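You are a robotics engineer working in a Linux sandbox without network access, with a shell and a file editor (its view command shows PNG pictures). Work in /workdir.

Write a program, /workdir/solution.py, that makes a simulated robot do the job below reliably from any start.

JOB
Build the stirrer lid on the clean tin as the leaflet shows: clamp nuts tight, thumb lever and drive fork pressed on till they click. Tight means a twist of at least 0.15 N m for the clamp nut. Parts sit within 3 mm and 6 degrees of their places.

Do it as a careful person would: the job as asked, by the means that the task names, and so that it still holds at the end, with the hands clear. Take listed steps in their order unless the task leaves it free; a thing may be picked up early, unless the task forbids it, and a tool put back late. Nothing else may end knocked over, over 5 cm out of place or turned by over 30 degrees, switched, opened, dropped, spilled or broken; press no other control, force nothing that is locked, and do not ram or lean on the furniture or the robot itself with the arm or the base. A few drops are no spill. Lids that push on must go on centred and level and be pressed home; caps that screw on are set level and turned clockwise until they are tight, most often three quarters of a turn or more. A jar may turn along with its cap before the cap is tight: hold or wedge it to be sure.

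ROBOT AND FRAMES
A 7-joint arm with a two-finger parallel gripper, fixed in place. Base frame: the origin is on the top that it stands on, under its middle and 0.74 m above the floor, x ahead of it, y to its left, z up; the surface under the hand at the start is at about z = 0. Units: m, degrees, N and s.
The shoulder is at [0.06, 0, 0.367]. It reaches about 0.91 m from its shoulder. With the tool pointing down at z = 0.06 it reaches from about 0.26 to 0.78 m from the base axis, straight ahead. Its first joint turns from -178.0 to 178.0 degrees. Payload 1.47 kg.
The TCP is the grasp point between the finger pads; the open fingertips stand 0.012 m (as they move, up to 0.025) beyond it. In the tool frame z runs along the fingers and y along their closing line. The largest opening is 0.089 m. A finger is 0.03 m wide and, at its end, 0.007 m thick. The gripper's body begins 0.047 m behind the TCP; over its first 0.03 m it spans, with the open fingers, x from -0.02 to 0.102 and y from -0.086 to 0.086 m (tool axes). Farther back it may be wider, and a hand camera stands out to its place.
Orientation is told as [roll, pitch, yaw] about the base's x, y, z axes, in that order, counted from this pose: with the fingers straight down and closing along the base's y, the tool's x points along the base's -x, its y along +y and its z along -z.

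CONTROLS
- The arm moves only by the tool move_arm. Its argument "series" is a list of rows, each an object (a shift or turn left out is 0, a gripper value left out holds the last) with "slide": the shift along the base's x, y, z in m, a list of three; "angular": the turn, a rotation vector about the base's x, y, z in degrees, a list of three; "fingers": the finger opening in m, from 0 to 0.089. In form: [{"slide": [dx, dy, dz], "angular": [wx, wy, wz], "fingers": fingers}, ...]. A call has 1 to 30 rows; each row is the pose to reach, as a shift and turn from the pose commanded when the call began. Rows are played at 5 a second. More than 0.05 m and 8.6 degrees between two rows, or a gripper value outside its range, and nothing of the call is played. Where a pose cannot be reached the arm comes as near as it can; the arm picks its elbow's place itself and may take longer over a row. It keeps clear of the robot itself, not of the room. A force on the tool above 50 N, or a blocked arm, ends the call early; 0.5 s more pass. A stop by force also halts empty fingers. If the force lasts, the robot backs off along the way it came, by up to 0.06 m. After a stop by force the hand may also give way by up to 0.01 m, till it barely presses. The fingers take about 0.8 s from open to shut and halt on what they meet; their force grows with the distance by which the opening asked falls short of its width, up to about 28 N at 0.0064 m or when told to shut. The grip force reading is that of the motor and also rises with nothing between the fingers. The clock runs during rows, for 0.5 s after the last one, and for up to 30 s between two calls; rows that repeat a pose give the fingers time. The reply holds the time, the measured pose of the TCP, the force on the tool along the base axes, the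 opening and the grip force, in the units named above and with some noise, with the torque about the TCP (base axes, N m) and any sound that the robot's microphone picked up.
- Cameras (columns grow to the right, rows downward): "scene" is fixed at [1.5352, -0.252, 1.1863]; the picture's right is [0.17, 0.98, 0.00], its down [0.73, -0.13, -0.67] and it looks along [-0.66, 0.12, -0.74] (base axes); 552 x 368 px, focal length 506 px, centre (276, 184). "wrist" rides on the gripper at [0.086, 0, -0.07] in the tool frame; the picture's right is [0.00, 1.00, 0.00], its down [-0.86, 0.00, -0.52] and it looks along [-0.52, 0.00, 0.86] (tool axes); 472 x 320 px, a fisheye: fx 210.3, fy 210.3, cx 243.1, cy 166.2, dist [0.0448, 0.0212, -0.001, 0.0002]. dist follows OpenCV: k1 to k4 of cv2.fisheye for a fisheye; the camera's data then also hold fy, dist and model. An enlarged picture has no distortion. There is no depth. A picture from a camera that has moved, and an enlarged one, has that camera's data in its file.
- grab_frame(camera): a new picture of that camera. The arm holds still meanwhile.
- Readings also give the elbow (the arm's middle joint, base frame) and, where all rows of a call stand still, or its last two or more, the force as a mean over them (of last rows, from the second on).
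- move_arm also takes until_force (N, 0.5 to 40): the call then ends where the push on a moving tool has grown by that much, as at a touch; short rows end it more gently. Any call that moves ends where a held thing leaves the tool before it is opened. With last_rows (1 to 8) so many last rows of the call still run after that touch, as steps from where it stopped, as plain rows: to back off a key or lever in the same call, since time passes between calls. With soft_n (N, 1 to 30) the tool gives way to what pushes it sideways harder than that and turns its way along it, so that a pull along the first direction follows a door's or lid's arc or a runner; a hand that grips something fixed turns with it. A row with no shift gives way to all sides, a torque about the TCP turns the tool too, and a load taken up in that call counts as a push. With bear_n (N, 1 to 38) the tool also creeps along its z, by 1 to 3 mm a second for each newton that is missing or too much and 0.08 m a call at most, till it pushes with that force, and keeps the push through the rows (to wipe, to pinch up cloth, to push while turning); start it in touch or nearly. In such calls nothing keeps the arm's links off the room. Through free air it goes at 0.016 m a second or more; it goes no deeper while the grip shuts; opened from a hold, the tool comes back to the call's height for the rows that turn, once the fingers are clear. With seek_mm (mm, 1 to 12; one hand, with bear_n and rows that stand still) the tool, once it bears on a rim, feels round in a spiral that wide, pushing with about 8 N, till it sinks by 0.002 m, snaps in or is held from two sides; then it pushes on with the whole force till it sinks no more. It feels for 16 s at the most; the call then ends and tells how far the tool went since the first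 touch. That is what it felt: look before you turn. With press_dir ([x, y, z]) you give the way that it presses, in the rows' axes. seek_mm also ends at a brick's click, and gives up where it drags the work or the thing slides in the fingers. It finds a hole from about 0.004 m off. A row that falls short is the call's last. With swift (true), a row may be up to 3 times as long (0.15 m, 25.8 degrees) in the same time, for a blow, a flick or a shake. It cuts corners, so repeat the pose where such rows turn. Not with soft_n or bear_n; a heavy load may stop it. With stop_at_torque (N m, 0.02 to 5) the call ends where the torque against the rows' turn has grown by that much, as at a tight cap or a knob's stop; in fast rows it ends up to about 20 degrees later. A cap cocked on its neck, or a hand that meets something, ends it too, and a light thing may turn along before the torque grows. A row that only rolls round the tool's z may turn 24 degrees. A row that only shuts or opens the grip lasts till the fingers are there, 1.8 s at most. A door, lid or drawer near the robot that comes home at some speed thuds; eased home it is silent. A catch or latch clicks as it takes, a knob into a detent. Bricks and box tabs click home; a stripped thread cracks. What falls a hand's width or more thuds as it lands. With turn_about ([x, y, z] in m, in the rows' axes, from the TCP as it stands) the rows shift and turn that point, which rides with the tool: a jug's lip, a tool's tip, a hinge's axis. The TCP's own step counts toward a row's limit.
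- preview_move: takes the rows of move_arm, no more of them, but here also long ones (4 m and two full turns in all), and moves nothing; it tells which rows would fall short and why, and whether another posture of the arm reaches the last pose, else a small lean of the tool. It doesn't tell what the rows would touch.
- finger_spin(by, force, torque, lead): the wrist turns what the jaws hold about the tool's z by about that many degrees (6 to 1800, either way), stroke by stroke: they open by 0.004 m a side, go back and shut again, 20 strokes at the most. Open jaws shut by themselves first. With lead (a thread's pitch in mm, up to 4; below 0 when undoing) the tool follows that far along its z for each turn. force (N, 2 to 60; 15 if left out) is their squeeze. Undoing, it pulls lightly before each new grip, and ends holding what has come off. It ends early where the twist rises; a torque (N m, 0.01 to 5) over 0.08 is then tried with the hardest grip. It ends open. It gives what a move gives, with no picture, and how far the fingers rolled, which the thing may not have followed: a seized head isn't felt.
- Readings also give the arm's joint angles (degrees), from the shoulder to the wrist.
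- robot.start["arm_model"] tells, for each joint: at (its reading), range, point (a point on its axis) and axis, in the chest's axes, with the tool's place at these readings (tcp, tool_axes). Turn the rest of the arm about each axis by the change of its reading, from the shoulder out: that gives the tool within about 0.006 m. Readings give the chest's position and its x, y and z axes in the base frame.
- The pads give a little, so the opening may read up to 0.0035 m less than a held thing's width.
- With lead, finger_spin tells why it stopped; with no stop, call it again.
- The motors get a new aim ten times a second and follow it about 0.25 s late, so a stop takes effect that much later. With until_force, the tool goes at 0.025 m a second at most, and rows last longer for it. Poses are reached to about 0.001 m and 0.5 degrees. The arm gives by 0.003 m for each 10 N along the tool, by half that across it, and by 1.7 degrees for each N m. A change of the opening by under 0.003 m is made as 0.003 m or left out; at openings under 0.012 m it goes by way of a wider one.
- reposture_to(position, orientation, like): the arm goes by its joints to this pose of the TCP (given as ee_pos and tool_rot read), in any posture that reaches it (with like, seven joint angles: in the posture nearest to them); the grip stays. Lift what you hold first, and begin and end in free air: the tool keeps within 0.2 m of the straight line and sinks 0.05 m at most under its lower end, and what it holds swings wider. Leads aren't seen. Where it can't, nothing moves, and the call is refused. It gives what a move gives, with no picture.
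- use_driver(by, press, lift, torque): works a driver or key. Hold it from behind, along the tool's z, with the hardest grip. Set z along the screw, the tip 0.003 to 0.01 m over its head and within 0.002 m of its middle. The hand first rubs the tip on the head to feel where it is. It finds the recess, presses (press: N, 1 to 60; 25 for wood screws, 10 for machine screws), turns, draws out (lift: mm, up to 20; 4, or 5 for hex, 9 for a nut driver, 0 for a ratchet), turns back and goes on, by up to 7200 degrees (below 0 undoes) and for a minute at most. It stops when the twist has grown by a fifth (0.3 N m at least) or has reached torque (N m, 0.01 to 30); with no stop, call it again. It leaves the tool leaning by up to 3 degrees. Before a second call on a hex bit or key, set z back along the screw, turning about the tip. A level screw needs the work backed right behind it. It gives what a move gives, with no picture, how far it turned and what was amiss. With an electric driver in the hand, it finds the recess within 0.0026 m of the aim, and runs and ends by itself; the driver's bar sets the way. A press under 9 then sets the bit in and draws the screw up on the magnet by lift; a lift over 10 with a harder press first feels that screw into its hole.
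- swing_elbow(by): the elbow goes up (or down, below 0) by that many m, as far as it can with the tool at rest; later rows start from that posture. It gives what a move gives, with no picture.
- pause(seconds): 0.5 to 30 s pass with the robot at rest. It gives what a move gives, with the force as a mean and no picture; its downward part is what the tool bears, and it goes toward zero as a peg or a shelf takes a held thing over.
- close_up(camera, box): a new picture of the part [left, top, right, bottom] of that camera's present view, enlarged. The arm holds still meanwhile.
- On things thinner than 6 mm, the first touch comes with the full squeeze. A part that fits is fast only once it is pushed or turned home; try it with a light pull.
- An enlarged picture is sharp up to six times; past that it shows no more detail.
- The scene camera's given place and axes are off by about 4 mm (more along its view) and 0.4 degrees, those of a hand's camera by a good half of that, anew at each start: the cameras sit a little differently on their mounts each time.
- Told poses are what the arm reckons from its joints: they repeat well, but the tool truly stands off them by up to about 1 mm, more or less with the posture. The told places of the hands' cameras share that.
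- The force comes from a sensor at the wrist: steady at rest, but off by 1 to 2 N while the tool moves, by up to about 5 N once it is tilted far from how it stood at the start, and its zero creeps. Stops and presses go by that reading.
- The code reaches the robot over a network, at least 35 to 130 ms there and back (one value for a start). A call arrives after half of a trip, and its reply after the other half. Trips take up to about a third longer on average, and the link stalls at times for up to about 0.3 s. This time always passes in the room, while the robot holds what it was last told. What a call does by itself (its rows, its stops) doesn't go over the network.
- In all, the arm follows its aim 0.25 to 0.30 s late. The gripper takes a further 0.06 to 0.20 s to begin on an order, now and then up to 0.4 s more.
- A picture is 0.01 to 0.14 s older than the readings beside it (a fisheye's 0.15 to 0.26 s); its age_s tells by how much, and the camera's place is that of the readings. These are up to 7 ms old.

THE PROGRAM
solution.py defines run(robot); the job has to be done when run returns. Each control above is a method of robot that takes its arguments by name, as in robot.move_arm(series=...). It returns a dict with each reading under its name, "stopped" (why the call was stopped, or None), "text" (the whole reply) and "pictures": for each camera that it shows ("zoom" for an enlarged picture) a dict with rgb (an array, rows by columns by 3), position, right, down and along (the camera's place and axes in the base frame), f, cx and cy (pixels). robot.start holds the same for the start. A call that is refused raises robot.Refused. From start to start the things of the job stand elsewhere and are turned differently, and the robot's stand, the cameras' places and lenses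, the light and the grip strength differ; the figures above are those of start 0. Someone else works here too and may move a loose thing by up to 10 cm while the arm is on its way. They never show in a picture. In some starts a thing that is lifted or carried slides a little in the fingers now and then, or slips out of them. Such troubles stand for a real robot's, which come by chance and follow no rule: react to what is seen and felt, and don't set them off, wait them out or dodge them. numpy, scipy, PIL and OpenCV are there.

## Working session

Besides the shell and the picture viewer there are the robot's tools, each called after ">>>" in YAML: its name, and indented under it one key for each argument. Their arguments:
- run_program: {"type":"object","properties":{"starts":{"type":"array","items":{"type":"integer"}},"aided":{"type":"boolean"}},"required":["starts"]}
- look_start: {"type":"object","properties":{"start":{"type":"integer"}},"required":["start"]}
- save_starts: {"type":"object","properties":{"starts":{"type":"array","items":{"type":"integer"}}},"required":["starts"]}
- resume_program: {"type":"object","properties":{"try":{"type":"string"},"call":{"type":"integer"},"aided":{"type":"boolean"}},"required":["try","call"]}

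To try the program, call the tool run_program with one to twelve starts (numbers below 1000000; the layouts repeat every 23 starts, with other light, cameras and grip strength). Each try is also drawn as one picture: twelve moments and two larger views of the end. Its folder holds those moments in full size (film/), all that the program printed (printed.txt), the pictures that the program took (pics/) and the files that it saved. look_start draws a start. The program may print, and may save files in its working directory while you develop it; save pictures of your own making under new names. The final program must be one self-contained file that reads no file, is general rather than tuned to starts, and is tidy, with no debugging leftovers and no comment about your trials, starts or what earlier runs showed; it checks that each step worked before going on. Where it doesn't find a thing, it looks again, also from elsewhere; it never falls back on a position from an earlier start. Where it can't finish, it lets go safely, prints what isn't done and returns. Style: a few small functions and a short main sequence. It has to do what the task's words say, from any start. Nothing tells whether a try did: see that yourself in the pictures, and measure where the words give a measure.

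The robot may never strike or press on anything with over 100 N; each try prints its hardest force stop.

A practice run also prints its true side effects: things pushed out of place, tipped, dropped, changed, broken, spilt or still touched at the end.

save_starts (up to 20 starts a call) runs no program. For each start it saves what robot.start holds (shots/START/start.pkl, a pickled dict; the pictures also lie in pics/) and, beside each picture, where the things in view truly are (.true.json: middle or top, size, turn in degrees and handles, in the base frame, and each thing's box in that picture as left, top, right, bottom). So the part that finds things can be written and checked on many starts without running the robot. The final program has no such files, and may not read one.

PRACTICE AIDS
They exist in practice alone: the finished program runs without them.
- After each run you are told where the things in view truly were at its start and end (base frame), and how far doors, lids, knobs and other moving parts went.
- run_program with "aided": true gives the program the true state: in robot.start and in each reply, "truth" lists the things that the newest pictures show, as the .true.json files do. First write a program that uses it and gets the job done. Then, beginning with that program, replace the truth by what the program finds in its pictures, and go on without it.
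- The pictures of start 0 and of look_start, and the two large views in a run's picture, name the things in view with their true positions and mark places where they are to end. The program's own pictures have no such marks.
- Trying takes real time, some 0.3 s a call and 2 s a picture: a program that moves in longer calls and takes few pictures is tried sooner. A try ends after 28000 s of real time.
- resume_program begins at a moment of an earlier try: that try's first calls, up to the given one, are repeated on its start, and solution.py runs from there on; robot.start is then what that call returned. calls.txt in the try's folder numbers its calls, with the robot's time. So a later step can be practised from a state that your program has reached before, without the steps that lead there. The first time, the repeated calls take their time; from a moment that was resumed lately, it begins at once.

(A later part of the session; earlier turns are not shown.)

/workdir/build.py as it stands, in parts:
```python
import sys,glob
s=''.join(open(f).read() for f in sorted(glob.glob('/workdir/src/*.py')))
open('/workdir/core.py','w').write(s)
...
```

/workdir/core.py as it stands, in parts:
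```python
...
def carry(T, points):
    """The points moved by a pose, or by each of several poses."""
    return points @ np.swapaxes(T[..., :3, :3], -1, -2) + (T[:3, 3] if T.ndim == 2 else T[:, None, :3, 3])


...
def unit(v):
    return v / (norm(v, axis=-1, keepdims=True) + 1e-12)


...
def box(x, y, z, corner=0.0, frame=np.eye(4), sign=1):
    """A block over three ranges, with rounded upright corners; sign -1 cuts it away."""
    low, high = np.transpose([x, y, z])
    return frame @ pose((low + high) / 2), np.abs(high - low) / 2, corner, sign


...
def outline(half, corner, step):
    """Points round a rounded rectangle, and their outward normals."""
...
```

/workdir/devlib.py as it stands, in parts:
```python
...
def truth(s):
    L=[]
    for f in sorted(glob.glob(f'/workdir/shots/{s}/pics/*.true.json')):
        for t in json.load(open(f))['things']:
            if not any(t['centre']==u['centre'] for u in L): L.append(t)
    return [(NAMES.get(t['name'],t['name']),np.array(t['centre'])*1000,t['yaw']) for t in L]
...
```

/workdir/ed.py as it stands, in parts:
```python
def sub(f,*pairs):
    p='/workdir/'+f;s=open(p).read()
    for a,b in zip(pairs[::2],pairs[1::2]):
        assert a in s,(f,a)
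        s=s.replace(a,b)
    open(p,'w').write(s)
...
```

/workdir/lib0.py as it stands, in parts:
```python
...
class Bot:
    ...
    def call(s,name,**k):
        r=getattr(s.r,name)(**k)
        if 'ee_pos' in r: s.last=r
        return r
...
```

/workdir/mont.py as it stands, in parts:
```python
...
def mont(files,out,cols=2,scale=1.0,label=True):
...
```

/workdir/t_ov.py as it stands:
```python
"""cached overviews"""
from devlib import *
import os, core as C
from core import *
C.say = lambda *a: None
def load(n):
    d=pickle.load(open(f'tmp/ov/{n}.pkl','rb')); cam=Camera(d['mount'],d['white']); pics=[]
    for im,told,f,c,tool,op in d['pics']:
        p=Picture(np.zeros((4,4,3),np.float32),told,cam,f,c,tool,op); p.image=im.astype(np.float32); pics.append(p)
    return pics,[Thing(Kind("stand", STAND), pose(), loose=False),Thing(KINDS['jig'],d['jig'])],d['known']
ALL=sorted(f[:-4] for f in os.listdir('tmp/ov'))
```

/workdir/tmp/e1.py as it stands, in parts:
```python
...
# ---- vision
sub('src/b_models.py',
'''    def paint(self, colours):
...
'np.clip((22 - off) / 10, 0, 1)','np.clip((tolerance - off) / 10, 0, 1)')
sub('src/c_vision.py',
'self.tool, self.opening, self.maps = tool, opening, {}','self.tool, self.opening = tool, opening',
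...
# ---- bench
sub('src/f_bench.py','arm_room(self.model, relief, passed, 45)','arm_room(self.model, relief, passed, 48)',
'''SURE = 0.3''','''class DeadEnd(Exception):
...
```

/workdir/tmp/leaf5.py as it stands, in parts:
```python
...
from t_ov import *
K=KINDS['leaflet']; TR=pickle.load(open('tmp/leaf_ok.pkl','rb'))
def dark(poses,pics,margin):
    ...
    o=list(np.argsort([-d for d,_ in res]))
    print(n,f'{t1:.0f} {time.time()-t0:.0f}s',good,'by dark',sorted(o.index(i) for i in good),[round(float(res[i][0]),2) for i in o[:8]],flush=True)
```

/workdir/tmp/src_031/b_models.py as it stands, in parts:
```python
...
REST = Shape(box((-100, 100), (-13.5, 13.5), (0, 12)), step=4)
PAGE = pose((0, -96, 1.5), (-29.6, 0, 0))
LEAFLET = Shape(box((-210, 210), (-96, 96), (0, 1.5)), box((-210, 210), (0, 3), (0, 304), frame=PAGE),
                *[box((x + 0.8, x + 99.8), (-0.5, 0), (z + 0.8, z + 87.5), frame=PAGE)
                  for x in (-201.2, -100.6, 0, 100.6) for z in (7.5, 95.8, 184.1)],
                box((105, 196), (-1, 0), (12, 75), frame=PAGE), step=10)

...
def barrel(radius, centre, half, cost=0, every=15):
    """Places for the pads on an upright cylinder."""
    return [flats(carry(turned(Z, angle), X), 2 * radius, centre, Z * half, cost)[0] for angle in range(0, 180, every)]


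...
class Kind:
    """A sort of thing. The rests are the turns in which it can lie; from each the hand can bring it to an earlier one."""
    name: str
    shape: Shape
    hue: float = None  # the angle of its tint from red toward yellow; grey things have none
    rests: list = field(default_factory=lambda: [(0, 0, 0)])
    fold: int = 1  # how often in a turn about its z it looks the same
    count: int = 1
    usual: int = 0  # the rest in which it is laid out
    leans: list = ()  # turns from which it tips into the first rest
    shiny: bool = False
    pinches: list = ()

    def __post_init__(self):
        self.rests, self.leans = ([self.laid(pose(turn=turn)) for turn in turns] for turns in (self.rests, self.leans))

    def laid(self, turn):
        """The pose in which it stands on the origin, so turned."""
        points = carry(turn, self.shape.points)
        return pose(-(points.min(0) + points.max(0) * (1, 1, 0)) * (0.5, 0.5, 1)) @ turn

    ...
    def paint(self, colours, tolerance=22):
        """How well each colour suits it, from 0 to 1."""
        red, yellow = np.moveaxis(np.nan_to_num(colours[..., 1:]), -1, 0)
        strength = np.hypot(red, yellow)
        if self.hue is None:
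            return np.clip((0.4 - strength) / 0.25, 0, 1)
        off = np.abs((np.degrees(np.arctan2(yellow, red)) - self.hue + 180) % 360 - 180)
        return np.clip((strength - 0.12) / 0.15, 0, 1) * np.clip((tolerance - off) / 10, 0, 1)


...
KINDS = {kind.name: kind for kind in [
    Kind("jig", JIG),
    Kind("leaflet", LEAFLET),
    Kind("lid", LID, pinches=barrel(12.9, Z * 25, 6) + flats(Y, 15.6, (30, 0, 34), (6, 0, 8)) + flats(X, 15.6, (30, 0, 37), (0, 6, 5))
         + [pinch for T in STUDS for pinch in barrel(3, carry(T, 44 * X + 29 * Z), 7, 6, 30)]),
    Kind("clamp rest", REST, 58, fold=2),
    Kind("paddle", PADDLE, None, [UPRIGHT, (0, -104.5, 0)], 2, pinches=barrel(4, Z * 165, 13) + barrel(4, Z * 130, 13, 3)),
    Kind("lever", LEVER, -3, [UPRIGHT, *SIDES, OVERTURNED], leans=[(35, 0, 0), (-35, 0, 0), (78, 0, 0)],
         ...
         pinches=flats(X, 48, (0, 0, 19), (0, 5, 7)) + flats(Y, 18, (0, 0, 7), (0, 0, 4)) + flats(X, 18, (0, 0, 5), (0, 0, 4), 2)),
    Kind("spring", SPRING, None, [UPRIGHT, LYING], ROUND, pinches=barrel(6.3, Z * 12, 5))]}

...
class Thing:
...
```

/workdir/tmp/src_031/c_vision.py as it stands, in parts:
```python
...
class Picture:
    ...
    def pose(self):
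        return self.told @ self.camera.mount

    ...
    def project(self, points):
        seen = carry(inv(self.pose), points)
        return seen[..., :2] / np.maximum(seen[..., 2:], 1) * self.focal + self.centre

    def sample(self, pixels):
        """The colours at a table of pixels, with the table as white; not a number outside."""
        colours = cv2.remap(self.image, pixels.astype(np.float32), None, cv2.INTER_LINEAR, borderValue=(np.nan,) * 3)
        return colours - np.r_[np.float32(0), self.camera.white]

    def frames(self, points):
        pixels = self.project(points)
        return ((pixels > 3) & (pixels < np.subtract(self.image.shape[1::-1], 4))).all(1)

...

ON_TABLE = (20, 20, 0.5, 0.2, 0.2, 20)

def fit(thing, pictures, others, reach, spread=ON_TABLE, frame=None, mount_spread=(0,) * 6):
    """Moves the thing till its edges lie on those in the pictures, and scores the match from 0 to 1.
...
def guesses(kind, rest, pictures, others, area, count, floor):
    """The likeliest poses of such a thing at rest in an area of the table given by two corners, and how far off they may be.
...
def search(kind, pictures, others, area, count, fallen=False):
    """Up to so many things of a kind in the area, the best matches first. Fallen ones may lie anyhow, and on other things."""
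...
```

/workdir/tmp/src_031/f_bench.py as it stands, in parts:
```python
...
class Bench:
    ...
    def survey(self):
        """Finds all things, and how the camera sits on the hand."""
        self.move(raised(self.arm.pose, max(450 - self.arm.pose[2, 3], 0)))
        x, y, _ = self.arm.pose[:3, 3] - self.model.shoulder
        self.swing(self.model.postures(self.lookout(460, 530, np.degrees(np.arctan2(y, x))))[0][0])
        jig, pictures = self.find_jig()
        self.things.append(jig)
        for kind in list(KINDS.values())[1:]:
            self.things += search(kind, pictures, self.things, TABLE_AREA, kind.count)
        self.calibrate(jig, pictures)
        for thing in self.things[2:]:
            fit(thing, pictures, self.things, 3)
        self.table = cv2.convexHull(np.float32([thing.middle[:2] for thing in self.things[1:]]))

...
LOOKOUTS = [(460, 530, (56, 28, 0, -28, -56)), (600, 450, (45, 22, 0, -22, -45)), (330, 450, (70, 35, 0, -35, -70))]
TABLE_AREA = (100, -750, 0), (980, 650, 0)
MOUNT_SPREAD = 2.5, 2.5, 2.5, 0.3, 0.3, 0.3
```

```bash
cd /workdir && cp -r src tmp/src_043 && python3 - <<'E'
from ed import *
sub('src/b_models.py',
'''PAGE = pose((0, -96, 1.5), (-29.6, 0, 0))
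''','''PAGE = pose((0, -96, 1.5), (-29.6, 0, 0))
BLACK_PANEL = box((-45.5, 45.5), (-31.5, 31.5), (-1, 0), frame=PAGE @ pose((150.5, -1, 43.5), 90 * X))
''',
'''                box((105, 196), (-1, 0), (12, 75), frame=PAGE), step=10)''','''                BLACK_PANEL, step=10)''',
'''    Kind("clamp rest", REST, 58, fold=2),
''','',
'''pinches=barrel(6.3, Z * 12, 5))]}''','''pinches=barrel(6.3, Z * 12, 5)),
    Kind("clamp rest", REST, 70, fold=2, faint=0.04)]}''',
'''    shiny: bool = False
''','''    shiny: bool = False
    faint: float = 0.12  # the least strength of its tint
''',
'(strength - 0.12) / 0.15','(strength - self.faint) / 0.15')
open('src/c_vision.py','a').write('''

def blackness(poses, pictures):
    """For poses of the leaflet: how much darker its black panel would be than the paper round it."""
    frames, (rim, outward) = poses @ BLACK_PANEL[0], outline(BLACK_PANEL[1], 0, 14)
    steps = []
    for picture in pictures:
        inner, outer = (picture.sample(picture.project(carry(frames, rim + margin * outward)))[..., 0] for margin in (-9, 9))
        facing = np.sum(frames[:, :3, 2] * unit(picture.eye - frames[:, :3, 3]), 1) > 0.2
        steps.append(np.where(facing[:, None], np.clip(outer - inner, -1, 1), np.nan))
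    return np.nansum(steps, (0, 2)) / (np.isfinite(steps).sum((0, 2)) + 10)


def search_leaflet(pictures, others):
    """The leaflet, if it is seen. Its panels look alike, so each guess is slid along the page till the black one fits."""
    def slid(T):
        return (T @ slides)[blackness(T @ slides, pictures).argmax()]

    kind, slides = KINDS["leaflet"], np.array([pose(X * shift) for shift in range(-240, 241, 6)])
    poses = np.array([kind.rests[0], *map(slid, guesses(kind, kind.rests[0], pictures, others, TABLE_AREA, 120, None)[0])])
    trials = [Thing(kind, T) for T in poses[np.argsort(-blackness(poses, pictures))[:8]]]
    for trial in trials:
        fit(trial, pictures, others, 10)
        trial.pose = slid(trial.pose)
        fit(trial, pictures, others, 8)
        trial.score *= blackness(trial.pose[None], pictures)[0]
    return [trial for trial in [max(trials, key=lambda trial: trial.score)] if trial.score > 0.12]
''')
sub('src/c_vision.py','ON_TABLE = (20, 20, 0.5, 0.2, 0.2, 20)','ON_TABLE = 20, 20, 0.5, 0.2, 0.2, 20\nTABLE_AREA = (100, -750, 0), (980, 650, 0)')
sub('src/f_bench.py','TABLE_AREA = (100, -750, 0), (980, 650, 0)\n','',
'''        for kind in list(KINDS.values())[1:]:
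            self.things += search(kind, pictures, self.things, TABLE_AREA, kind.count)
''','''        views = filter(None, itertools.chain([pictures], itertools.starmap(self.overview, LOOKOUTS[1:])))
        self.things += next(filter(None, (search_leaflet(view, self.things) for view in views)), [])
        for kind in list(KINDS.values())[2:]:
            found = search(kind, pictures, self.things, TABLE_AREA, kind.count)
            self.things += [thing for thing in found if kind.pinches or thing.score > 0.12]
''')
E
python3 build.py && cat > tmp/surv.py <<'E'
import sys; sys.path.insert(0,'/workdir')
from t_ov import *
TR=pickle.load(open('tmp/leaf_ok.pkl','rb'))
for n in ALL[int(sys.argv[1])::2]:
    pics,things,known=load(n); t0=time.time(); s=int(n.split('start')[1])%23
    things+=search_leaflet(pics,things)
    for kind in list(KINDS.values())[2:]: things+=search(kind,pics,things,TABLE_AREA,kind.count)
    tr=[(a.replace('rest','clamp rest'),c) for a,c,y in truth(s)]; out=[]
    for t in things[2:]:
        cs=[c for a,c in tr if a==t.kind.name]
        if t.kind.name=='leaflet': cs=[Thing(t.kind,TR[n]).middle]
        e=min([norm((c-t.middle)[:2]) for c in cs],default=-1)
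        out.append(f'{t.kind.name.split()[-1][:3]}{t.score*100:.0f}'+('' if 0<=e<9 else '?' if e<0 else f'!{e:.0f}'))
    print(n,f'{time.time()-t0:.0f}s',len(things),*out,flush=True)
E
(./py tmp/surv.py 0 > tmp/o0.txt &  ./py tmp/surv.py 1 > tmp/o1.txt; wait); cat tmp/o0.txt tmp/o1.txt | sort
```

```text
026_start1 31s 19 lea27 lid44 pad45 lev36 sea40 cla51 cla47 cla45 cla38 nut44 nut30 nut27 nut27 sli49 for32 spr44 res48
026_start25 32s 19 lea34 lid52 pad61 lev81 sea74 cla50 cla46 cla35 cla34 nut51 nut49 nut42 nut39 sli54 for48 spr57 res37
026_start26 31s 19 lea41 lid53 pad53 lev70 sea64 cla56 cla51 cla48 cla46 nut42 nut40 nut40 nut35 sli56 for42 spr45 res46
026_start28 32s 19 lea39 lid46 pad50 lev49 sea64 cla50 cla49 cla48 cla48 nut48 nut46 nut39 nut37 sli53 for48 spr55? res59?
026_start7 29s 19 lea38 lid52 pad63 lev71 sea65 cla64 cla61 cla59 cla59 nut52 nut51 nut45 nut45 sli71 for53 spr57 res53
026_start9 30s 19 lea26 lid52 pad59 lev69 sea69 cla66 cla63 cla62 cla57 nut46 nut45 nut43 nut40 sli68 for58 spr49 res45
031_start1 30s 19 lea28 lid46 pad45 lev56 sea47 cla46 cla42 cla38 cla33 nut42 nut33 nut26 nut25 sli52 for37 spr39 res45
031_start25 30s 19 lea33 lid41 pad53 lev68 sea62 cla42 cla36 cla33 cla33 nut45 nut44 nut30 nut30 sli45 for51 spr53 res36
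031_start26 30s 19 lea41 lid35 pad55 lev71 sea65 cla55 cla51 cla49 cla47 nut43 nut43 nut43 nut33 sli58 for42 spr45 res49
031_start30 33s 19 lea45 lid60 pad64 lev83 sea81 cla74 cla74 cla73 cla71 nut62 nut56 nut55 nut54 sli71 for46 spr57 res68
031_start31 33s 19 lea37 lid53 pad49 lev45 sea29 cla43 cla42 cla40 cla35 nut45 nut39 nut35 nut31 sli52 for34 spr45 res49?
031_start9 35s 19 lea34 lid57 pad49 lev68 sea66 cla67 cla66 cla57 cla56 nut49 nut42 nut41 nut37 sli64 for57 spr53 res49
037_start46 33s 19 lea44 lid56 pad62 lev69 sea72 cla67 cla65 cla62 cla61 nut50 nut48 nut46 nut29 sli61 for47 spr46 res62
037_start47 34s 19 lea38 lid57 pad63 lev61 sea66 cla71 cla66 cla66 cla65 nut57 nut50 nut47 nut45 sli68 for47 spr55 res63
037_start50 32s 19 lea48 lid61 pad66 lev81 sea77 cla76 cla76 cla75 cla64 nut58 nut57 nut50 nut49 sli68 for52 spr52 res67
037_start51 31s 19 lea40 lid51 pad65 lev67 sea76 cla63 cla61 cla59 cla55 nut54 nut52 nut48 nut47 sli63 for53 spr51? res54?
037_start52 31s 19 lea29 lid55 pad62 lev71 sea72 cla69 cla59 cla56 cla54 nut45 nut44 nut43 nut39 sli73 for52 spr48 res62
037_start56 32s 19 lea40 lid56 pad57 lev76 sea71 cla75 cla70 cla65 cla60 nut52 nut52 nut51 nut50 sli62 for52 spr54 res66?
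043_start12 33s 19 lea31 lid50 pad55 lev57 sea64 cla64 cla63 cla59 cla46 nut49 nut47 nut45 nut45 sli60 for49 spr54 res53
043_start13 33s 19 lea30 lid53 pad49 lev65 sea61 cla65 cla62 cla60 cla57 nut50 nut45 nut44 nut43 sli67 for48 spr49? res54?
043_start14 32s 19 lea38 lid48 pad58 lev64 sea65 cla65 cla63 cla62 cla58 nut46 nut41 nut40 nut35 sli66 for43 spr47 res67?
043_start15 30s 19 lea43 lid52 pad60 lev70 sea76 cla63 cla60 cla59 cla56 nut52 nut49 nut47 nut44 sli65 for52 spr49 res64?
043_start16 31s 19 lea33 lid47 pad59 lev71 sea73 cla61 cla59 cla56 cla45 nut49 nut47 nut42 nut42 sli63 for49 spr48 res47
043_start17 30s 19 lea38 lid51 pad59 lev69 sea69 cla63 cla60 cla60 cla60 nut45 nut44 nut42 nut37 sli70 for45 spr51 res71?
044_start13 32s 19 lea31 lid51 pad50 lev64 sea58 cla63 cla59 cla58 cla57 nut50 nut43 nut42 nut40 sli60 for48 spr47? res54?
044_start14 31s 19 lea38 lid44 pad56 lev63 sea66 cla65 cla64 cla63 cla59 nut47 nut43 nut39 nut39 sli67 for46 spr43 res67?
044_start16 32s 19 lea34 lid45 pad62 lev70 sea73 cla58 cla54 cla48 cla46 nut47 nut46 nut40 nut37 sli65 for52 spr52 res46
```

```bash
cd /workdir && for s in 13 14; do echo == $s; cat runs/043_start$s/printed.txt; ls runs/043_start$s runs/043_start$s/film; done; sed -n 1,5p runs/043_start13/calls.txt; grep -n -v close_up runs/043_start13/calls.txt | sed -n 1,150p | cut -c1-170
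```

```text
== 13
Trying again: the lid slipped out of the hand.
Trying again: the nut is not tight.
Trying again: the arm stopped: stopped in row 4: the arm was blocked (forearm on something outside); the commanded pose is now the measured one.
runs/043_start13:
calls.txt
film
film.png
pics
printed.txt
solution.py

runs/043_start13/film:
00_0s.png
01_74s.png
02_133s.png
03_219s.png
04_341s.png
05_472s.png
06_724s.png
07_955s.png
08_1177s.png
09_1448s.png
10_1694s.png
11_1999s.png
== 14
Trying again: the lid does not go in.
Trying again: the lid does not sit right.
runs/043_start14:
calls.txt
film
film.png
pics
printed.txt
solution.py

runs/043_start14/film:
00_0s.png
01_60s.png
02_126s.png
03_192s.png
04_307s.png
05_436s.png
06_668s.png
07_920s.png
08_1138s.png
09_1333s.png
10_1643s.png
11_1898s.png
1 1.6 s move_arm
2 5.2 s reposture_to
3 8.4 s reposture_to
4 10.5 s move_arm
5 10.6 s close_up
1:1 1.6 s move_arm
2:2 5.2 s reposture_to
3:3 8.4 s reposture_to
4:4 10.5 s move_arm
9:9 13.5 s reposture_to
10:10 15.5 s move_arm
15:15 17.8 s reposture_to
16:16 19.1 s move_arm
21:21 22.1 s reposture_to
22:22 24.3 s move_arm
27:27 27.3 s reposture_to
28:28 29.3 s move_arm
33:33 62.2 s reposture_to
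34:34 64.4 s reposture_to
35:35 65.7 s move_arm
40:40 68.3 s reposture_to
41:41 69.6 s move_arm
46:46 72.4 s reposture_to
47:47 73.7 s move_arm
52:52 76.5 s reposture_to
53:53 77.8 s move_arm
58:58 80.4 s reposture_to
59:59 81.6 s move_arm
64:64 84.4 s reposture_to
65:65 85.6 s move_arm
70:70 111.3 s move_arm
71:71 113.0 s move_arm
72:72 114.2 s reposture_to
73:73 116.8 s reposture_to
74:74 119.4 s reposture_to
75:75 120.6 s move_arm
80:80 123.0 s move_arm
85:85 125.8 s move_arm
86:86 127.7 s move_arm
87:87 128.9 s move_arm
92:92 131.6 s move_arm
93:93 132.9 s move_arm
94:94 134.6 s reposture_to
95:95 136.7 s reposture_to
96:96 137.9 s move_arm
101:101 140.7 s move_arm
106:106 143.3 s move_arm
111:111 145.8 s move_arm
112:112 151.9 s move_arm
113:113 157.9 s move_arm
114:114 164.0 s move_arm
115:115 169.8 s move_arm
116:116 170.9 s move_arm
117:117 172.7 s move_arm
118:118 174.4 s move_arm
119:119 175.6 s reposture_to
120:120 176.9 s move_arm
122:122 179.1 s reposture_to
123:123 180.4 s move_arm
125:125 185.3 s move_arm
126:126 187.9 s reposture_to
127:127 190.3 s reposture_to
128:128 191.6 s move_arm
133:133 194.2 s move_arm
138:138 197.3 s move_arm
139:139 199.2 s move_arm
140:140 200.2 s move_arm
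145:145 202.8 s move_arm
146:146 204.4 s pause
147:147 206.9 s reposture_to
148:148 208.2 s move_arm
153:153 211.4 s reposture_to
154:154 213.9 s reposture_to
155:155 215.1 s move_arm
160:160 219.1 s move_arm
161:161 221.6 s reposture_to
162:162 224.1 s reposture_to
163:163 225.4 s move_arm
168:168 228.0 s move_arm
173:173 231.1 s move_arm
174:174 232.9 s move_arm
175:175 234.2 s move_arm
180:180 237.0 s move_arm
181:181 238.3 s move_arm
182:182 241.0 s reposture_to
183:183 243.6 s reposture_to
184:184 244.6 s reposture_to
185:185 245.9 s move_arm
190:190 249.1 s move_arm
195:195 252.1 s move_arm
200:200 254.9 s move_arm
201:201 260.2 s move_arm
202:202 265.2 s move_arm
203:203 269.9 s move_arm
204:204 270.9 s move_arm
205:205 272.8 s move_arm
206:206 274.5 s move_arm
207:207 275.6 s reposture_to
208:208 276.9 s move_arm
210:210 279.1 s reposture_to
211:211 281.2 s reposture_to
212:212 282.5 s move_arm
214:214 285.3 s move_arm
215:215 286.9 s reposture_to
216:216 288.1 s reposture_to
217:217 289.4 s move_arm
219:219 291.2 s move_arm
221:221 293.1 s move_arm
222:222 295.1 s move_arm
223:223 296.4 s move_arm
225:225 298.6 s move_arm
226:226 299.9 s move_arm
227:227 301.1 s reposture_to
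228:228 302.7 s reposture_to
229:229 304.0 s move_arm
234:234 306.6 s move_arm
237:237 308.7 s move_arm
240:240 310.7 s move_arm
241:241 313.8 s move_arm
242:242 315.2 s move_arm
243:243 317.1 s move_arm
244:244 318.5 s move_arm
245:245 319.6 s reposture_to
246:246 320.9 s move_arm
248:248 323.1 s reposture_to
249:249 324.4 s move_arm
251:251 326.8 s move_arm
252:252 328.9 s reposture_to
253:253 331.0 s reposture_to
254:254 332.3 s move_arm
255:255 335.7 s move_arm
256:256 337.4 s move_arm
257:257 339.1 s move_arm
258:258 340.7 s move_arm
259:259 342.4 s move_arm
260:260 344.0 s move_arm
261:261 345.7 s move_arm
262:262 347.4 s move_arm
263:263 349.0 s move_arm
264:264 351.5 s move_arm
265:265 352.9 s move_arm
266:266 354.2 s move_arm
267:267 356.9 s reposture_to
268:268 358.2 s move_arm
269:269 361.5 s move_arm
270:270 363.2 s move_arm
271:271 364.9 s move_arm
272:272 366.5 s move_arm
273:273 368.2 s move_arm
274:274 369.9 s move_arm
275:275 371.5 s move_arm
276:276 373.2 s move_arm
277:277 374.8 s move_arm
278:278 376.5 s move_arm
279:279 378.1 s move_arm
```

```bash
cd /workdir && ls runs/043_start13/pics | sed -n 1,400p | grep png | tr '\n' ' ' | cut -c1-2500; echo; cat mont.py; grep -n -v close_up runs/043_start14/calls.txt | sed -n 40,150p | cut -d: -f2 | tr '\n' ';'
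```

```text
000_scene.png 000_wrist.png 007_zoom.png 008_zoom.png 009_zoom.png 010_zoom.png 014_zoom.png 015_zoom.png 016_zoom.png 017_zoom.png 020_zoom.png 021_zoom.png 022_zoom.png 023_zoom.png 027_zoom.png 028_zoom.png 029_zoom.png 030_zoom.png 034_zoom.png 035_zoom.png 036_zoom.png 037_zoom.png 042_zoom.png 043_zoom.png 044_zoom.png 045_zoom.png 049_zoom.png 050_zoom.png 051_zoom.png 052_zoom.png 056_zoom.png 057_zoom.png 058_zoom.png 059_zoom.png 062_zoom.png 063_zoom.png 064_zoom.png 065_zoom.png 069_zoom.png 070_zoom.png 071_zoom.png 072_zoom.png 076_zoom.png 077_zoom.png 078_zoom.png 079_zoom.png 088_zoom.png 089_zoom.png 090_zoom.png 091_zoom.png 093_zoom.png 094_zoom.png 095_zoom.png 096_zoom.png 1017_zoom.png 1019_zoom.png 101_zoom.png 1023_zoom.png 1024_zoom.png 102_zoom.png 1031_zoom.png 1032_zoom.png 103_zoom.png 1042_zoom.png 1044_zoom.png 1048_zoom.png 104_zoom.png 1055_zoom.png 1066_zoom.png 1068_zoom.png 1072_zoom.png 1073_zoom.png 1079_zoom.png 1080_zoom.png 1081_zoom.png 1082_zoom.png 1084_zoom.png 1085_zoom.png 1086_zoom.png 1087_zoom.png 1089_zoom.png 1090_zoom.png 1091_zoom.png 1092_zoom.png 1101_zoom.png 1104_zoom.png 111_zoom.png 112_zoom.png 113_zoom.png 114_zoom.png 1160_zoom.png 1163_zoom.png 1168_zoom.png 1170_zoom.png 1171_zoom.png 1175_zoom.png 1176_zoom.png 1177_zoom.png 1178_zoom.png 117_zoom.png 1184_zoom.png 1185_zoom.png 1186_zoom.png 1187_zoom.png 1189_zoom.png 118_zoom.png 1190_zoom.png 1191_zoom.png 1192_zoom.png 1194_zoom.png 1195_zoom.png 1196_zoom.png 1197_zoom.png 119_zoom.png 1205_zoom.png 1208_zoom.png 120_zoom.png 1214_zoom.png 1216_zoom.png 1220_zoom.png 1226_zoom.png 1227_zoom.png 1228_zoom.png 1229_zoom.png 122_zoom.png 1231_zoom.png 1232_zoom.png 1233_zoom.png 1234_zoom.png 1236_zoom.png 1237_zoom.png 1238_zoom.png 1239_zoom.png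 123_zoom.png 1248_zoom.png 124_zoom.png 1251_zoom.png 1256_zoom.png 1257_zoom.png 1259_zoom.png 125_zoom.png 1260_zoom.png 1264_zoom.png 1265_zoom.png 1272_zoom.png 1273_zoom.png 1274_zoom.png 1275_zoom.png 1277_zoom.png 1278_zoom.png 1280_zoom.png 1281_zoom.png 1292_zoom.png 1295_zoom.png 1309_zoom.png 1312_zoom.png 1317_zoom.png 1318_zoom.png 1324_zoom.png 1325_zoom.png 1327_zoom.png 1328_zoom.png 1337_zoom.png 1338_zoom.png 1339_zoom.png 1340_zoom.png 1343_zoom.png 1344_zoom.png 1345_zoom.png 1346_zoom.png 1351_zoom.png 1352_zoom.png 1355_zoom.png 1356_zoom.png 1360_zoom.png 1361_zoom.png 1362_zoom.png 1363_zoom.png 1370_zoom.png 1371_zoom.png 1372_zoom.png 1373_zoom.png 1375_zoom.png 1376_z

import sys
from PIL import Image, ImageDraw
def mont(files,out,cols=2,scale=1.0,label=True):
    ims=[Image.open(f).convert('RGB') if isinstance(f,str) else Image.fromarray(f) for f in files]
    ims=[i.resize((int(i.width*scale),int(i.height*scale)),Image.LANCZOS) for i in ims]
    w=max(i.width for i in ims);h=max(i.height for i in ims)
    rows=(len(ims)+cols-1)//cols
    M=Image.new('RGB',(w*cols,h*rows))
    for k,i in enumerate(ims):
        if label and isinstance(files[k],str): ImageDraw.Draw(i).text((2,2),files[k].split('/')[-1][:-4],fill=(255,255,0))
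        M.paste(i,((k%cols)*w,(k//cols)*h))
    M.save(out)
if __name__=='__main__':
    mont(sys.argv[4:],sys.argv[1],int(sys.argv[2]),float(sys.argv[3]))
100 134.6 s move_arm;105 137.1 s move_arm;110 139.4 s move_arm;111 145.5 s move_arm;112 151.5 s move_arm;113 157.6 s move_arm;114 163.2 s move_arm;115 164.5 s move_arm;116 166.3 s move_arm;117 167.9 s move_arm;118 168.9 s reposture_to;119 170.1 s move_arm;121 172.4 s reposture_to;122 173.6 s move_arm;124 181.2 s move_arm;125 182.9 s reposture_to;126 184.4 s reposture_to;127 185.6 s move_arm;132 188.2 s move_arm;137 191.6 s move_arm;138 193.4 s move_arm;139 194.7 s move_arm;144 197.3 s move_arm;145 198.6 s move_arm;146 201.0 s reposture_to;147 203.2 s reposture_to;148 205.2 s reposture_to;149 207.2 s move_arm;154 210.5 s move_arm;159 213.4 s move_arm;164 216.2 s move_arm;165 221.5 s move_arm;166 226.5 s move_arm;167 229.6 s move_arm;168 246.8 s move_arm;169 247.7 s reposture_to;170 248.9 s move_arm;171 250.9 s move_arm;172 253.7 s reposture_to;173 255.8 s reposture_to;174 257.0 s move_arm;179 259.9 s move_arm;180 261.5 s move_arm;181 262.8 s move_arm;182 264.6 s move_arm;183 268.2 s move_arm;184 269.0 s move_arm;185 270.5 s reposture_to;186 271.9 s reposture_to;187 273.1 s move_arm;192 275.8 s move_arm;197 279.1 s move_arm;198 281.0 s move_arm;199 282.2 s move_arm;204 285.1 s move_arm;205 286.4 s move_arm;206 287.8 s reposture_to;207 290.8 s reposture_to;208 292.0 s move_arm;213 295.2 s move_arm;218 298.3 s move_arm;223 301.3 s move_arm;224 306.5 s move_arm;225 311.6 s move_arm;226 314.8 s move_arm;227 332.0 s move_arm;228 332.9 s reposture_to;229 334.2 s move_arm;230 350.6 s move_arm;231 351.9 s move_arm;232 353.7 s move_arm;233 355.4 s move_arm;234 356.4 s reposture_to;235 357.6 s move_arm;237 359.9 s reposture_to;238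 361.1 s move_arm;240 363.4 s reposture_to;241 364.6 s move_arm;243 366.8 s reposture_to;244 368.1 s move_arm;246 370.2 s reposture_to;247 371.5 s move_arm;249 373.7 s reposture_to;250 374.9 s move_arm;252 379.0 s move_arm;253 381.2 s reposture_to;254 382.6 s move_arm;259 385.3 s move_arm;264 388.5 s move_arm;265 390.3 s move_arm;266 391.6 s move_arm;271 394.2 s move_arm;272 395.9 s move_arm;273 397.3 s reposture_to;274 398.5 s move_arm;279 401.7 s move_arm;284 404.8 s move_arm;289 407.7 s move_arm;290 413.0 s move_arm;291 418.0 s move_arm;292 422.7 s move_arm;293 424.0 s move_arm;294 425.8 s move_arm;295 427.5 s move_arm;296 428.5 s reposture_to;297 429.7 s move_arm;299 431.9 s reposture_to;300 433.1 s move_arm;302 436.2 s move_arm;303 437.6 s reposture_to;304 440.1 s reposture_to;
```

```bash
cd /workdir && cat > cm.py <<'E'
"""cm.py RUN cols scale call..: montage of the close-ups of these calls (a-b ranges)"""
import sys,glob,os
from PIL import Image, ImageDraw
import numpy as np
from mont import mont
d='runs/'+sys.argv[1]
calls=[int(l.split()[0]) for l in open(d+'/calls.txt') if 'close_up' in l]
files=sorted(glob.glob(d+'/pics/*_zoom.png'),key=lambda f:int(os.path.basename(f).split('_')[0]))
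want=[c for a in sys.argv[4:] for c in range(int(a.split('-')[0]),int(a.split('-')[-1])+1)]
ims=[]
for c,f in zip(calls,files):
    if c in want:
        i=Image.open(f).convert('RGB'); i=Image.fromarray((255*(np.array(i)/255)**.75).astype(np.uint8)); ImageDraw.Draw(i).text((4,4),str(c),fill=(255,255,0),font_size=30); ims.append(np.array(i))
mont(ims,'tmp/a.png',int(sys.argv[2]),float(sys.argv[3]))
E
./py cm.py 043_start13 4 0.6 107-124 186-199
```

```text
(no output)
```

View /workdir/tmp/a.png

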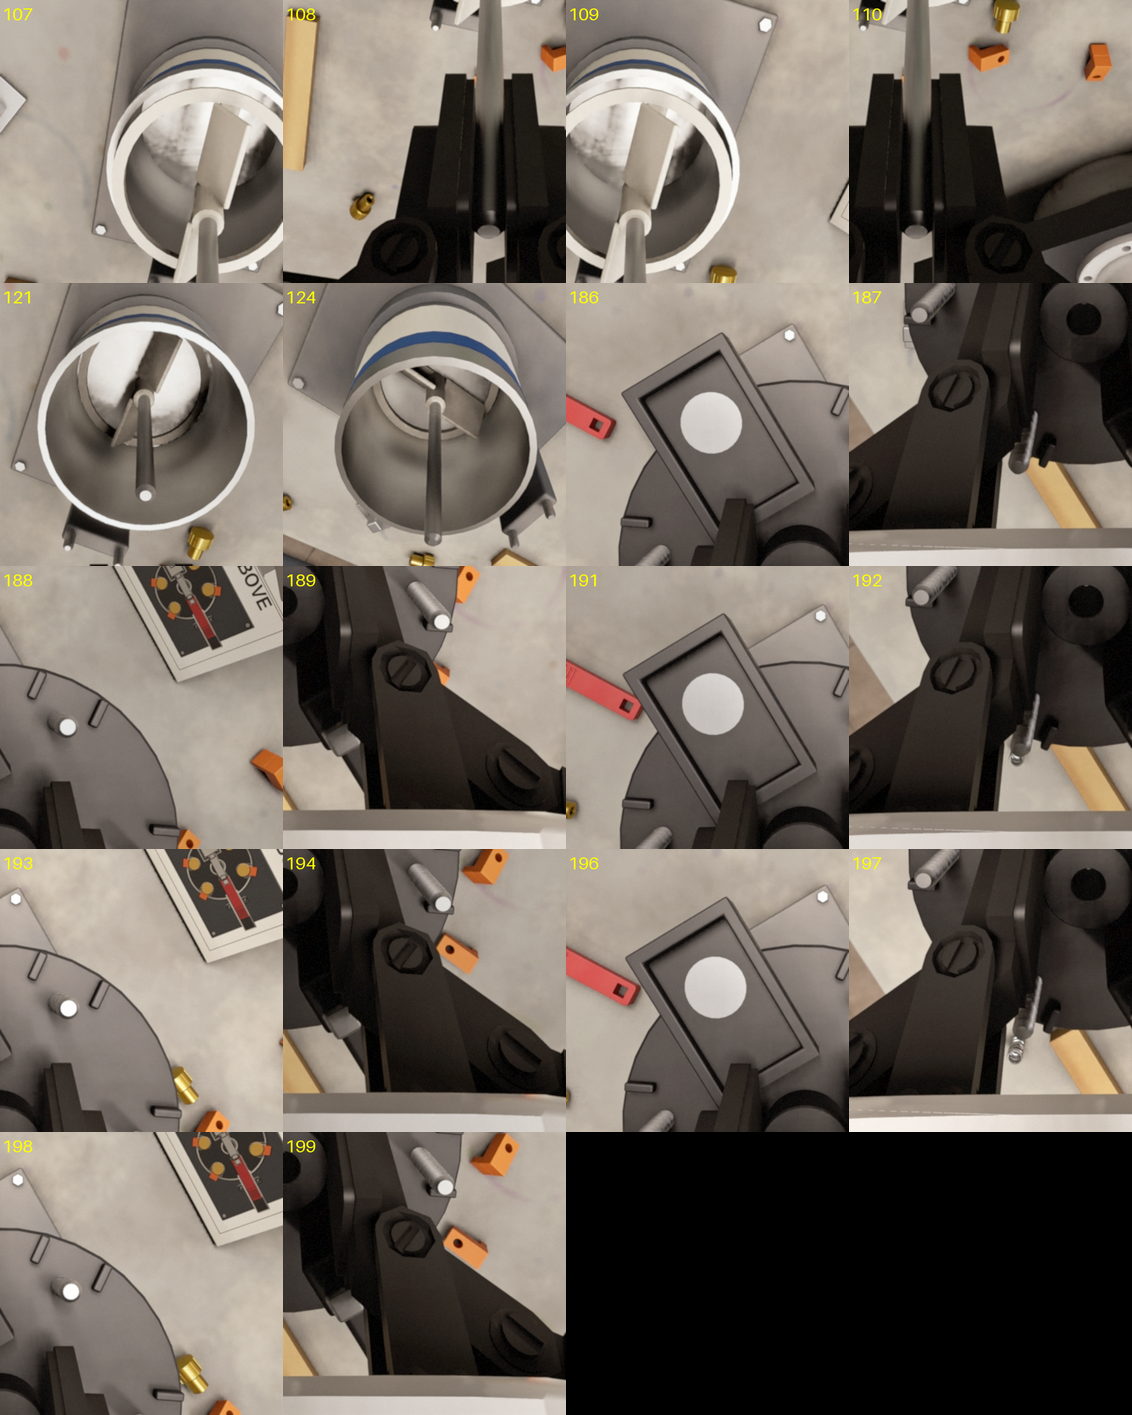

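```bash
cd /workdir && cat > solution.py <<'E'
def run(robot):
    r = robot.grab_frame(camera="scene")
    for t in r["truth"]:
        if "paddle" in t["name"] or "lid" in t["name"]: print(t["name"], t["centre"], t["yaw"])
E
```

```text
(no output)
```

>>> resume_program:
  try: "043_start13"
  call: 214
  aided: true

```text
start 13: the program ran to its end; ended at 285 s after 1 calls; force stops 0; side effects: none; picture: runs/046_start13/film.png
truly, at the start (base frame, m): stirrer paddle middle [0.411, 0.15, 0.092], turned -137.0 degrees; stirrer lid middle [0.762, -0.137, 0.027], turned -108.0 degrees; shaft seal middle [0.475, -0.186, 0.007], turned 73.0 degrees; rim clamp middle [0.306, 0.117, 0.007], turned 164.0 degrees; rim clamp middle [0.298, 0.462, 0.007], turned -105.0 degrees; rim clamp middle [0.305, 0.036, 0.007], turned 61.0 degrees; rim clamp middle [0.244, -0.05, 0.007], turned -30.0 degrees; pouring slide middle [0.585, 0.133, 0.012], turned -76.0 degrees; clamp nut middle [0.68, 0.097, 0.011], turned -175.0 degrees; clamp nut middle [0.551, 0.208, 0.011], turned -32.0 degrees; clamp nut middle [0.228, 0.33, 0.011], turned -68.0 degrees; clamp nut middle [0.338, 0.004, 0.011], turned 144.0 degrees; thumb lever middle [0.673, -0.007, 0.006], turned -14.0 degrees; drive fork middle [0.712, -0.325, 0.008], turned 147.0 degrees; leaflet middle [0.424, -0.317, 0.133], turned 135.0 degrees
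truly, at the end (base frame, m): stirrer paddle middle [0.495, 0.0, 0.104], turned 136.0 degrees; stirrer lid middle [0.476, 0.018, 0.152], turned 135.0 degrees; shaft seal middle [0.475, -0.186, 0.007], turned 73.0 degrees; rim clamp middle [0.306, 0.117, 0.007], turned 164.0 degrees; rim clamp middle [0.298, 0.462, 0.007], turned -105.0 degrees; rim clamp middle [0.305, 0.036, 0.007], turned 61.0 degrees; rim clamp middle [0.244, -0.05, 0.007], turned -30.0 degrees; pouring slide middle [0.585, 0.133, 0.012], turned -76.0 degrees; lever spring middle [0.494, 0.244, 0.009], turned 167.0 degrees; clamp nut middle [0.68, 0.097, 0.011], turned -175.0 degrees; clamp nut middle [0.551, 0.208, 0.011], turned -32.0 degrees; clamp nut middle [0.228, 0.33, 0.011], turned -68.0 degrees; clamp nut middle [0.338, 0.004, 0.011], turned 144.0 degrees; thumb lever middle [0.673, -0.007, 0.006], turned -14.0 degrees; drive fork middle [0.712, -0.325, 0.008], turned 147.0 degrees; leaflet middle [0.424, -0.317, 0.133], turned 135.0 degrees
stirrer paddle [0.495, 0.0, 0.104] 136.0
stirrer lid [0.476, 0.018, 0.152] 135.0
pouring slide [0.585, 0.133, 0.012] -76.0
```

```bash
cd /workdir; tail -1 runs/043_start13/calls.txt; tail -150 runs/043_start13/calls.txt | awk '{printf "%s %s %s; ", $1,$2,substr($4,1,3)}'; echo; tail -1 runs/043_start14/calls.txt;  tail -130 runs/043_start14/calls.txt | awk '{printf "%s %s %s; ", $1,$2,substr($4,1,3)}'
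```

```text
1366 1999.4 s move_arm
1217 1767.6 clo; 1218 1767.8 clo; 1219 1769.7 mov; 1220 1769.8 clo; 1221 1769.9 clo; 1222 1771.7 mov; 1223 1774.2 mov; 1224 1791.5 mov; 1225 1792.3 rep; 1226 1793.6 mov; 1227 1795.5 mov; 1228 1796.8 mov; 1229 1797.8 rep; 1230 1799.1 mov; 1231 1799.2 clo; 1232 1802.0 rep; 1233 1803.2 mov; 1234 1803.4 clo; 1235 1805.6 mov; 1236 1806.8 rep; 1237 1808.1 mov; 1238 1811.2 mov; 1239 1812.9 mov; 1240 1814.6 mov; 1241 1816.2 mov; 1242 1817.9 mov; 1243 1819.5 mov; 1244 1822.0 mov; 1245 1823.5 mov; 1246 1824.5 rep; 1247 1825.8 mov; 1248 1825.9 clo; 1249 1828.0 rep; 1250 1829.2 mov; 1251 1829.3 clo; 1252 1833.2 mov; 1253 1835.9 rep; 1254 1837.8 rep; 1255 1839.9 mov; 1256 1840.0 clo; 1257 1840.1 clo; 1258 1843.1 mov; 1259 1847.6 mov; 1260 1848.8 mov; 1261 1850.9 rep; 1262 1852.2 mov; 1263 1852.3 clo; 1264 1852.5 clo; 1265 1854.2 mov; 1266 1854.3 clo; 1267 1854.5 clo; 1268 1856.4 mov; 1269 1858.3 mov; 1270 1859.9 mov; 1271 1863.0 mov; 1272 1864.2 mov; 1273 1866.1 mov; 1274 1867.5 rep; 1275 1868.8 mov; 1276 1868.9 clo; 1277 1869.0 clo; 1278 1869.2 clo; 1279 1869.4 clo; 1280 1871.6 rep; 1281 1872.9 mov; 1282 1873.0 clo; 1283 1873.2 clo; 1284 1873.3 clo; 1285 1873.4 clo; 1286 1877.5 mov; 1287 1880.4 rep; 1288 1883.2 rep; 1289 1884.5 mov; 1290 1884.5 clo; 1291 1884.7 clo; 1292 1886.4 mov; 1293 1886.5 clo; 1294 1886.7 clo; 1295 1888.7 mov; 1296 1890.5 mov; 1297 1892.3 mov; 1298 1892.4 clo; 1299 1892.6 clo; 1300 1892.7 clo; 1301 1892.8 clo; 1302 1895.0 mov; 1303 1896.3 mov; 1304 1898.1 rep; 1305 1900.0 rep; 1306 1902.1 rep; 1307 1903.4 mov; 1308 1903.5 clo; 1309 1903.7 clo; 1310 1903.8 clo; 1311 1904.2 clo; 1312 1906.5 mov; 1313 1906.6 clo; 1314 1906.8 clo; 1315 1906.9 clo; 1316 1907.1 clo; 1317 1909.1 mov; 1318 1909.2 clo; 1319 1909.4 clo; 1320 1909.5 clo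; 1321 1909.7 clo; 1322 1911.6 mov; 1323 1913.9 mov; 1324 1932.0 mov; 1325 1932.8 rep; 1326 1933.9 mov; 1327 1935.8 mov; 1328 1937.4 mov; 1329 1939.5 rep; 1330 1941.3 rep; 1331 1942.6 mov; 1332 1942.7 clo; 1333 1945.0 rep; 1334 1946.3 mov; 1335 1946.4 clo; 1336 1949.0 mov; 1337 1950.5 mov; 1338 1952.6 rep; 1339 1953.6 rep; 1340 1955.1 mov; 1341 1957.8 mov; 1342 1959.0 mov; 1343 1960.1 mov; 1344 1962.0 mov; 1345 1963.2 mov; 1346 1964.5 mov; 1347 1967.2 rep; 1348 1968.4 mov; 1349 1971.7 mov; 1350 1973.3 mov; 1351 1975.0 mov; 1352 1976.7 mov; 1353 1978.3 mov; 1354 1980.0 mov; 1355 1981.6 mov; 1356 1983.3 mov; 1357 1986.4 mov; 1358 1987.8 mov; 1359 1989.0 rep; 1360 1990.2 mov; 1361 1990.3 clo; 1362 1992.5 rep; 1363 1993.7 mov; 1364 1993.8 clo; 1365 1998.2 rep; 1366 1999.4 mov; 
1335 1897.9 s move_arm
1206 1722.0 clo; 1207 1724.0 mov; 1208 1724.1 clo; 1209 1724.2 clo; 1210 1726.0 mov; 1211 1728.8 mov; 1212 1730.1 mov; 1213 1731.9 mov; 1214 1733.3 mov; 1215 1734.3 rep; 1216 1735.6 mov; 1217 1735.7 clo; 1218 1737.9 rep; 1219 1739.1 mov; 1220 1739.2 clo; 1221 1741.5 mov; 1222 1742.7 rep; 1223 1744.0 mov; 1224 1747.5 mov; 1225 1749.2 mov; 1226 1750.8 mov; 1227 1752.5 mov; 1228 1754.1 mov; 1229 1755.8 mov; 1230 1757.4 mov; 1231 1760.2 mov; 1232 1761.7 mov; 1233 1762.8 rep; 1234 1764.0 mov; 1235 1764.1 clo; 1236 1766.2 rep; 1237 1767.5 mov; 1238 1767.5 clo; 1239 1771.2 mov; 1240 1774.3 rep; 1241 1777.3 rep; 1242 1778.6 mov; 1243 1778.7 clo; 1244 1778.8 clo; 1245 1780.5 mov; 1246 1780.6 clo; 1247 1780.7 clo; 1248 1782.6 mov; 1249 1784.4 mov; 1250 1786.2 mov; 1251 1786.3 clo; 1252 1786.4 clo; 1253 1788.5 mov; 1254 1789.8 mov; 1255 1792.0 rep; 1256 1794.1 rep; 1257 1795.3 mov; 1258 1795.4 clo; 1259 1795.5 clo; 1260 1797.6 mov; 1261 1800.5 mov; 1262 1801.8 mov; 1263 1803.6 mov; 1264 1806.2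 mov; 1265 1807.9 rep; 1266 1809.4 rep; 1267 1811.0 rep; 1268 1812.2 mov; 1269 1812.3 clo; 1270 1814.0 mov; 1271 1814.0 clo; 1272 1814.2 clo; 1273 1816.0 mov; 1274 1818.0 mov; 1275 1819.8 mov; 1276 1819.9 clo; 1277 1820.0 clo; 1278 1820.2 clo; 1279 1820.2 clo; 1280 1822.3 mov; 1281 1823.7 mov; 1282 1825.5 rep; 1283 1827.5 rep; 1284 1829.3 rep; 1285 1830.5 mov; 1286 1830.6 clo; 1287 1830.7 clo; 1288 1830.8 clo; 1289 1831.0 clo; 1290 1833.1 mov; 1291 1833.2 clo; 1292 1833.3 clo; 1293 1833.4 clo; 1294 1833.5 clo; 1295 1835.4 mov; 1296 1835.5 clo; 1297 1835.6 clo; 1298 1835.7 clo; 1299 1835.8 clo; 1300 1837.6 mov; 1301 1839.7 mov; 1302 1845.8 mov; 1303 1846.8 mov; 1304 1848.7 mov; 1305 1850.2 mov; 1306 1851.7 rep; 1307 1853.1 rep; 1308 1854.4 mov; 1309 1854.5 clo; 1310 1856.6 rep; 1311 1857.9 mov; 1312 1858.0 clo; 1313 1860.5 mov; 1314 1862.7 rep; 1315 1863.9 mov; 1316 1867.4 mov; 1317 1869.1 mov; 1318 1870.7 mov; 1319 1872.4 mov; 1320 1874.0 mov; 1321 1875.7 mov; 1322 1877.3 mov; 1323 1879.0 mov; 1324 1880.6 mov; 1325 1883.9 mov; 1326 1885.3 mov; 1327 1886.5 rep; 1328 1887.7 mov; 1329 1887.8 clo; 1330 1890.0 rep; 1331 1891.2 mov; 1332 1891.3 clo; 1333 1894.5 rep; 1334 1896.7 rep; 1335 1897.9 mov; 
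```

>>> resume_program:
  try: "043_start13"
  call: 300
  aided: true

```text
start 13: the program ran to its end; ended at 416 s after 1 calls; force stops 0; side effects: none; picture: runs/047_start13/film.png
truly, at the start (base frame, m): stirrer paddle middle [0.411, 0.15, 0.092], turned -137.0 degrees; stirrer lid middle [0.762, -0.137, 0.027], turned -108.0 degrees; shaft seal middle [0.475, -0.186, 0.007], turned 73.0 degrees; rim clamp middle [0.306, 0.117, 0.007], turned 164.0 degrees; rim clamp middle [0.298, 0.462, 0.007], turned -105.0 degrees; rim clamp middle [0.305, 0.036, 0.007], turned 61.0 degrees; rim clamp middle [0.244, -0.05, 0.007], turned -30.0 degrees; pouring slide middle [0.585, 0.133, 0.012], turned -76.0 degrees; clamp nut middle [0.68, 0.097, 0.011], turned -175.0 degrees; clamp nut middle [0.551, 0.208, 0.011], turned -32.0 degrees; clamp nut middle [0.228, 0.33, 0.011], turned -68.0 degrees; clamp nut middle [0.338, 0.004, 0.011], turned 144.0 degrees; thumb lever middle [0.673, -0.007, 0.006], turned -14.0 degrees; drive fork middle [0.712, -0.325, 0.008], turned 147.0 degrees; leaflet middle [0.424, -0.317, 0.133], turned 135.0 degrees
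truly, at the end (base frame, m): stirrer lid middle [0.476, 0.018, 0.152], turned 135.0 degrees; shaft seal middle [0.495, -0.001, 0.165], turned 55.0 degrees; rim clamp middle [0.306, 0.117, 0.007], turned 164.0 degrees; rim clamp middle [0.298, 0.462, 0.007], turned -105.0 degrees; rim clamp middle [0.305, 0.036, 0.007], turned 61.0 degrees; rim clamp middle [0.244, -0.05, 0.007], turned -30.0 degrees; pouring slide middle [0.585, 0.133, 0.012], turned -76.0 degrees; lever spring middle [0.494, 0.244, 0.009], turned 167.0 degrees; clamp nut middle [0.68, 0.097, 0.011], turned -175.0 degrees; clamp nut middle [0.551, 0.208, 0.011], turned -32.0 degrees; clamp nut middle [0.228, 0.33, 0.011], turned -68.0 degrees; clamp nut middle [0.338, 0.004, 0.011], turned 144.0 degrees; thumb lever middle [0.673, -0.007, 0.006], turned -14.0 degrees; drive fork middle [0.712, -0.325, 0.008], turned 147.0 degrees; clamp rest middle [0.389, 0.29, 0.006], turned 135.0 degrees
stirrer paddle [0.495, 0.0, 0.104] 136.0
stirrer lid [0.476, 0.018, 0.152] 135.0
pouring slide [0.585, 0.133, 0.012] -76.0
```

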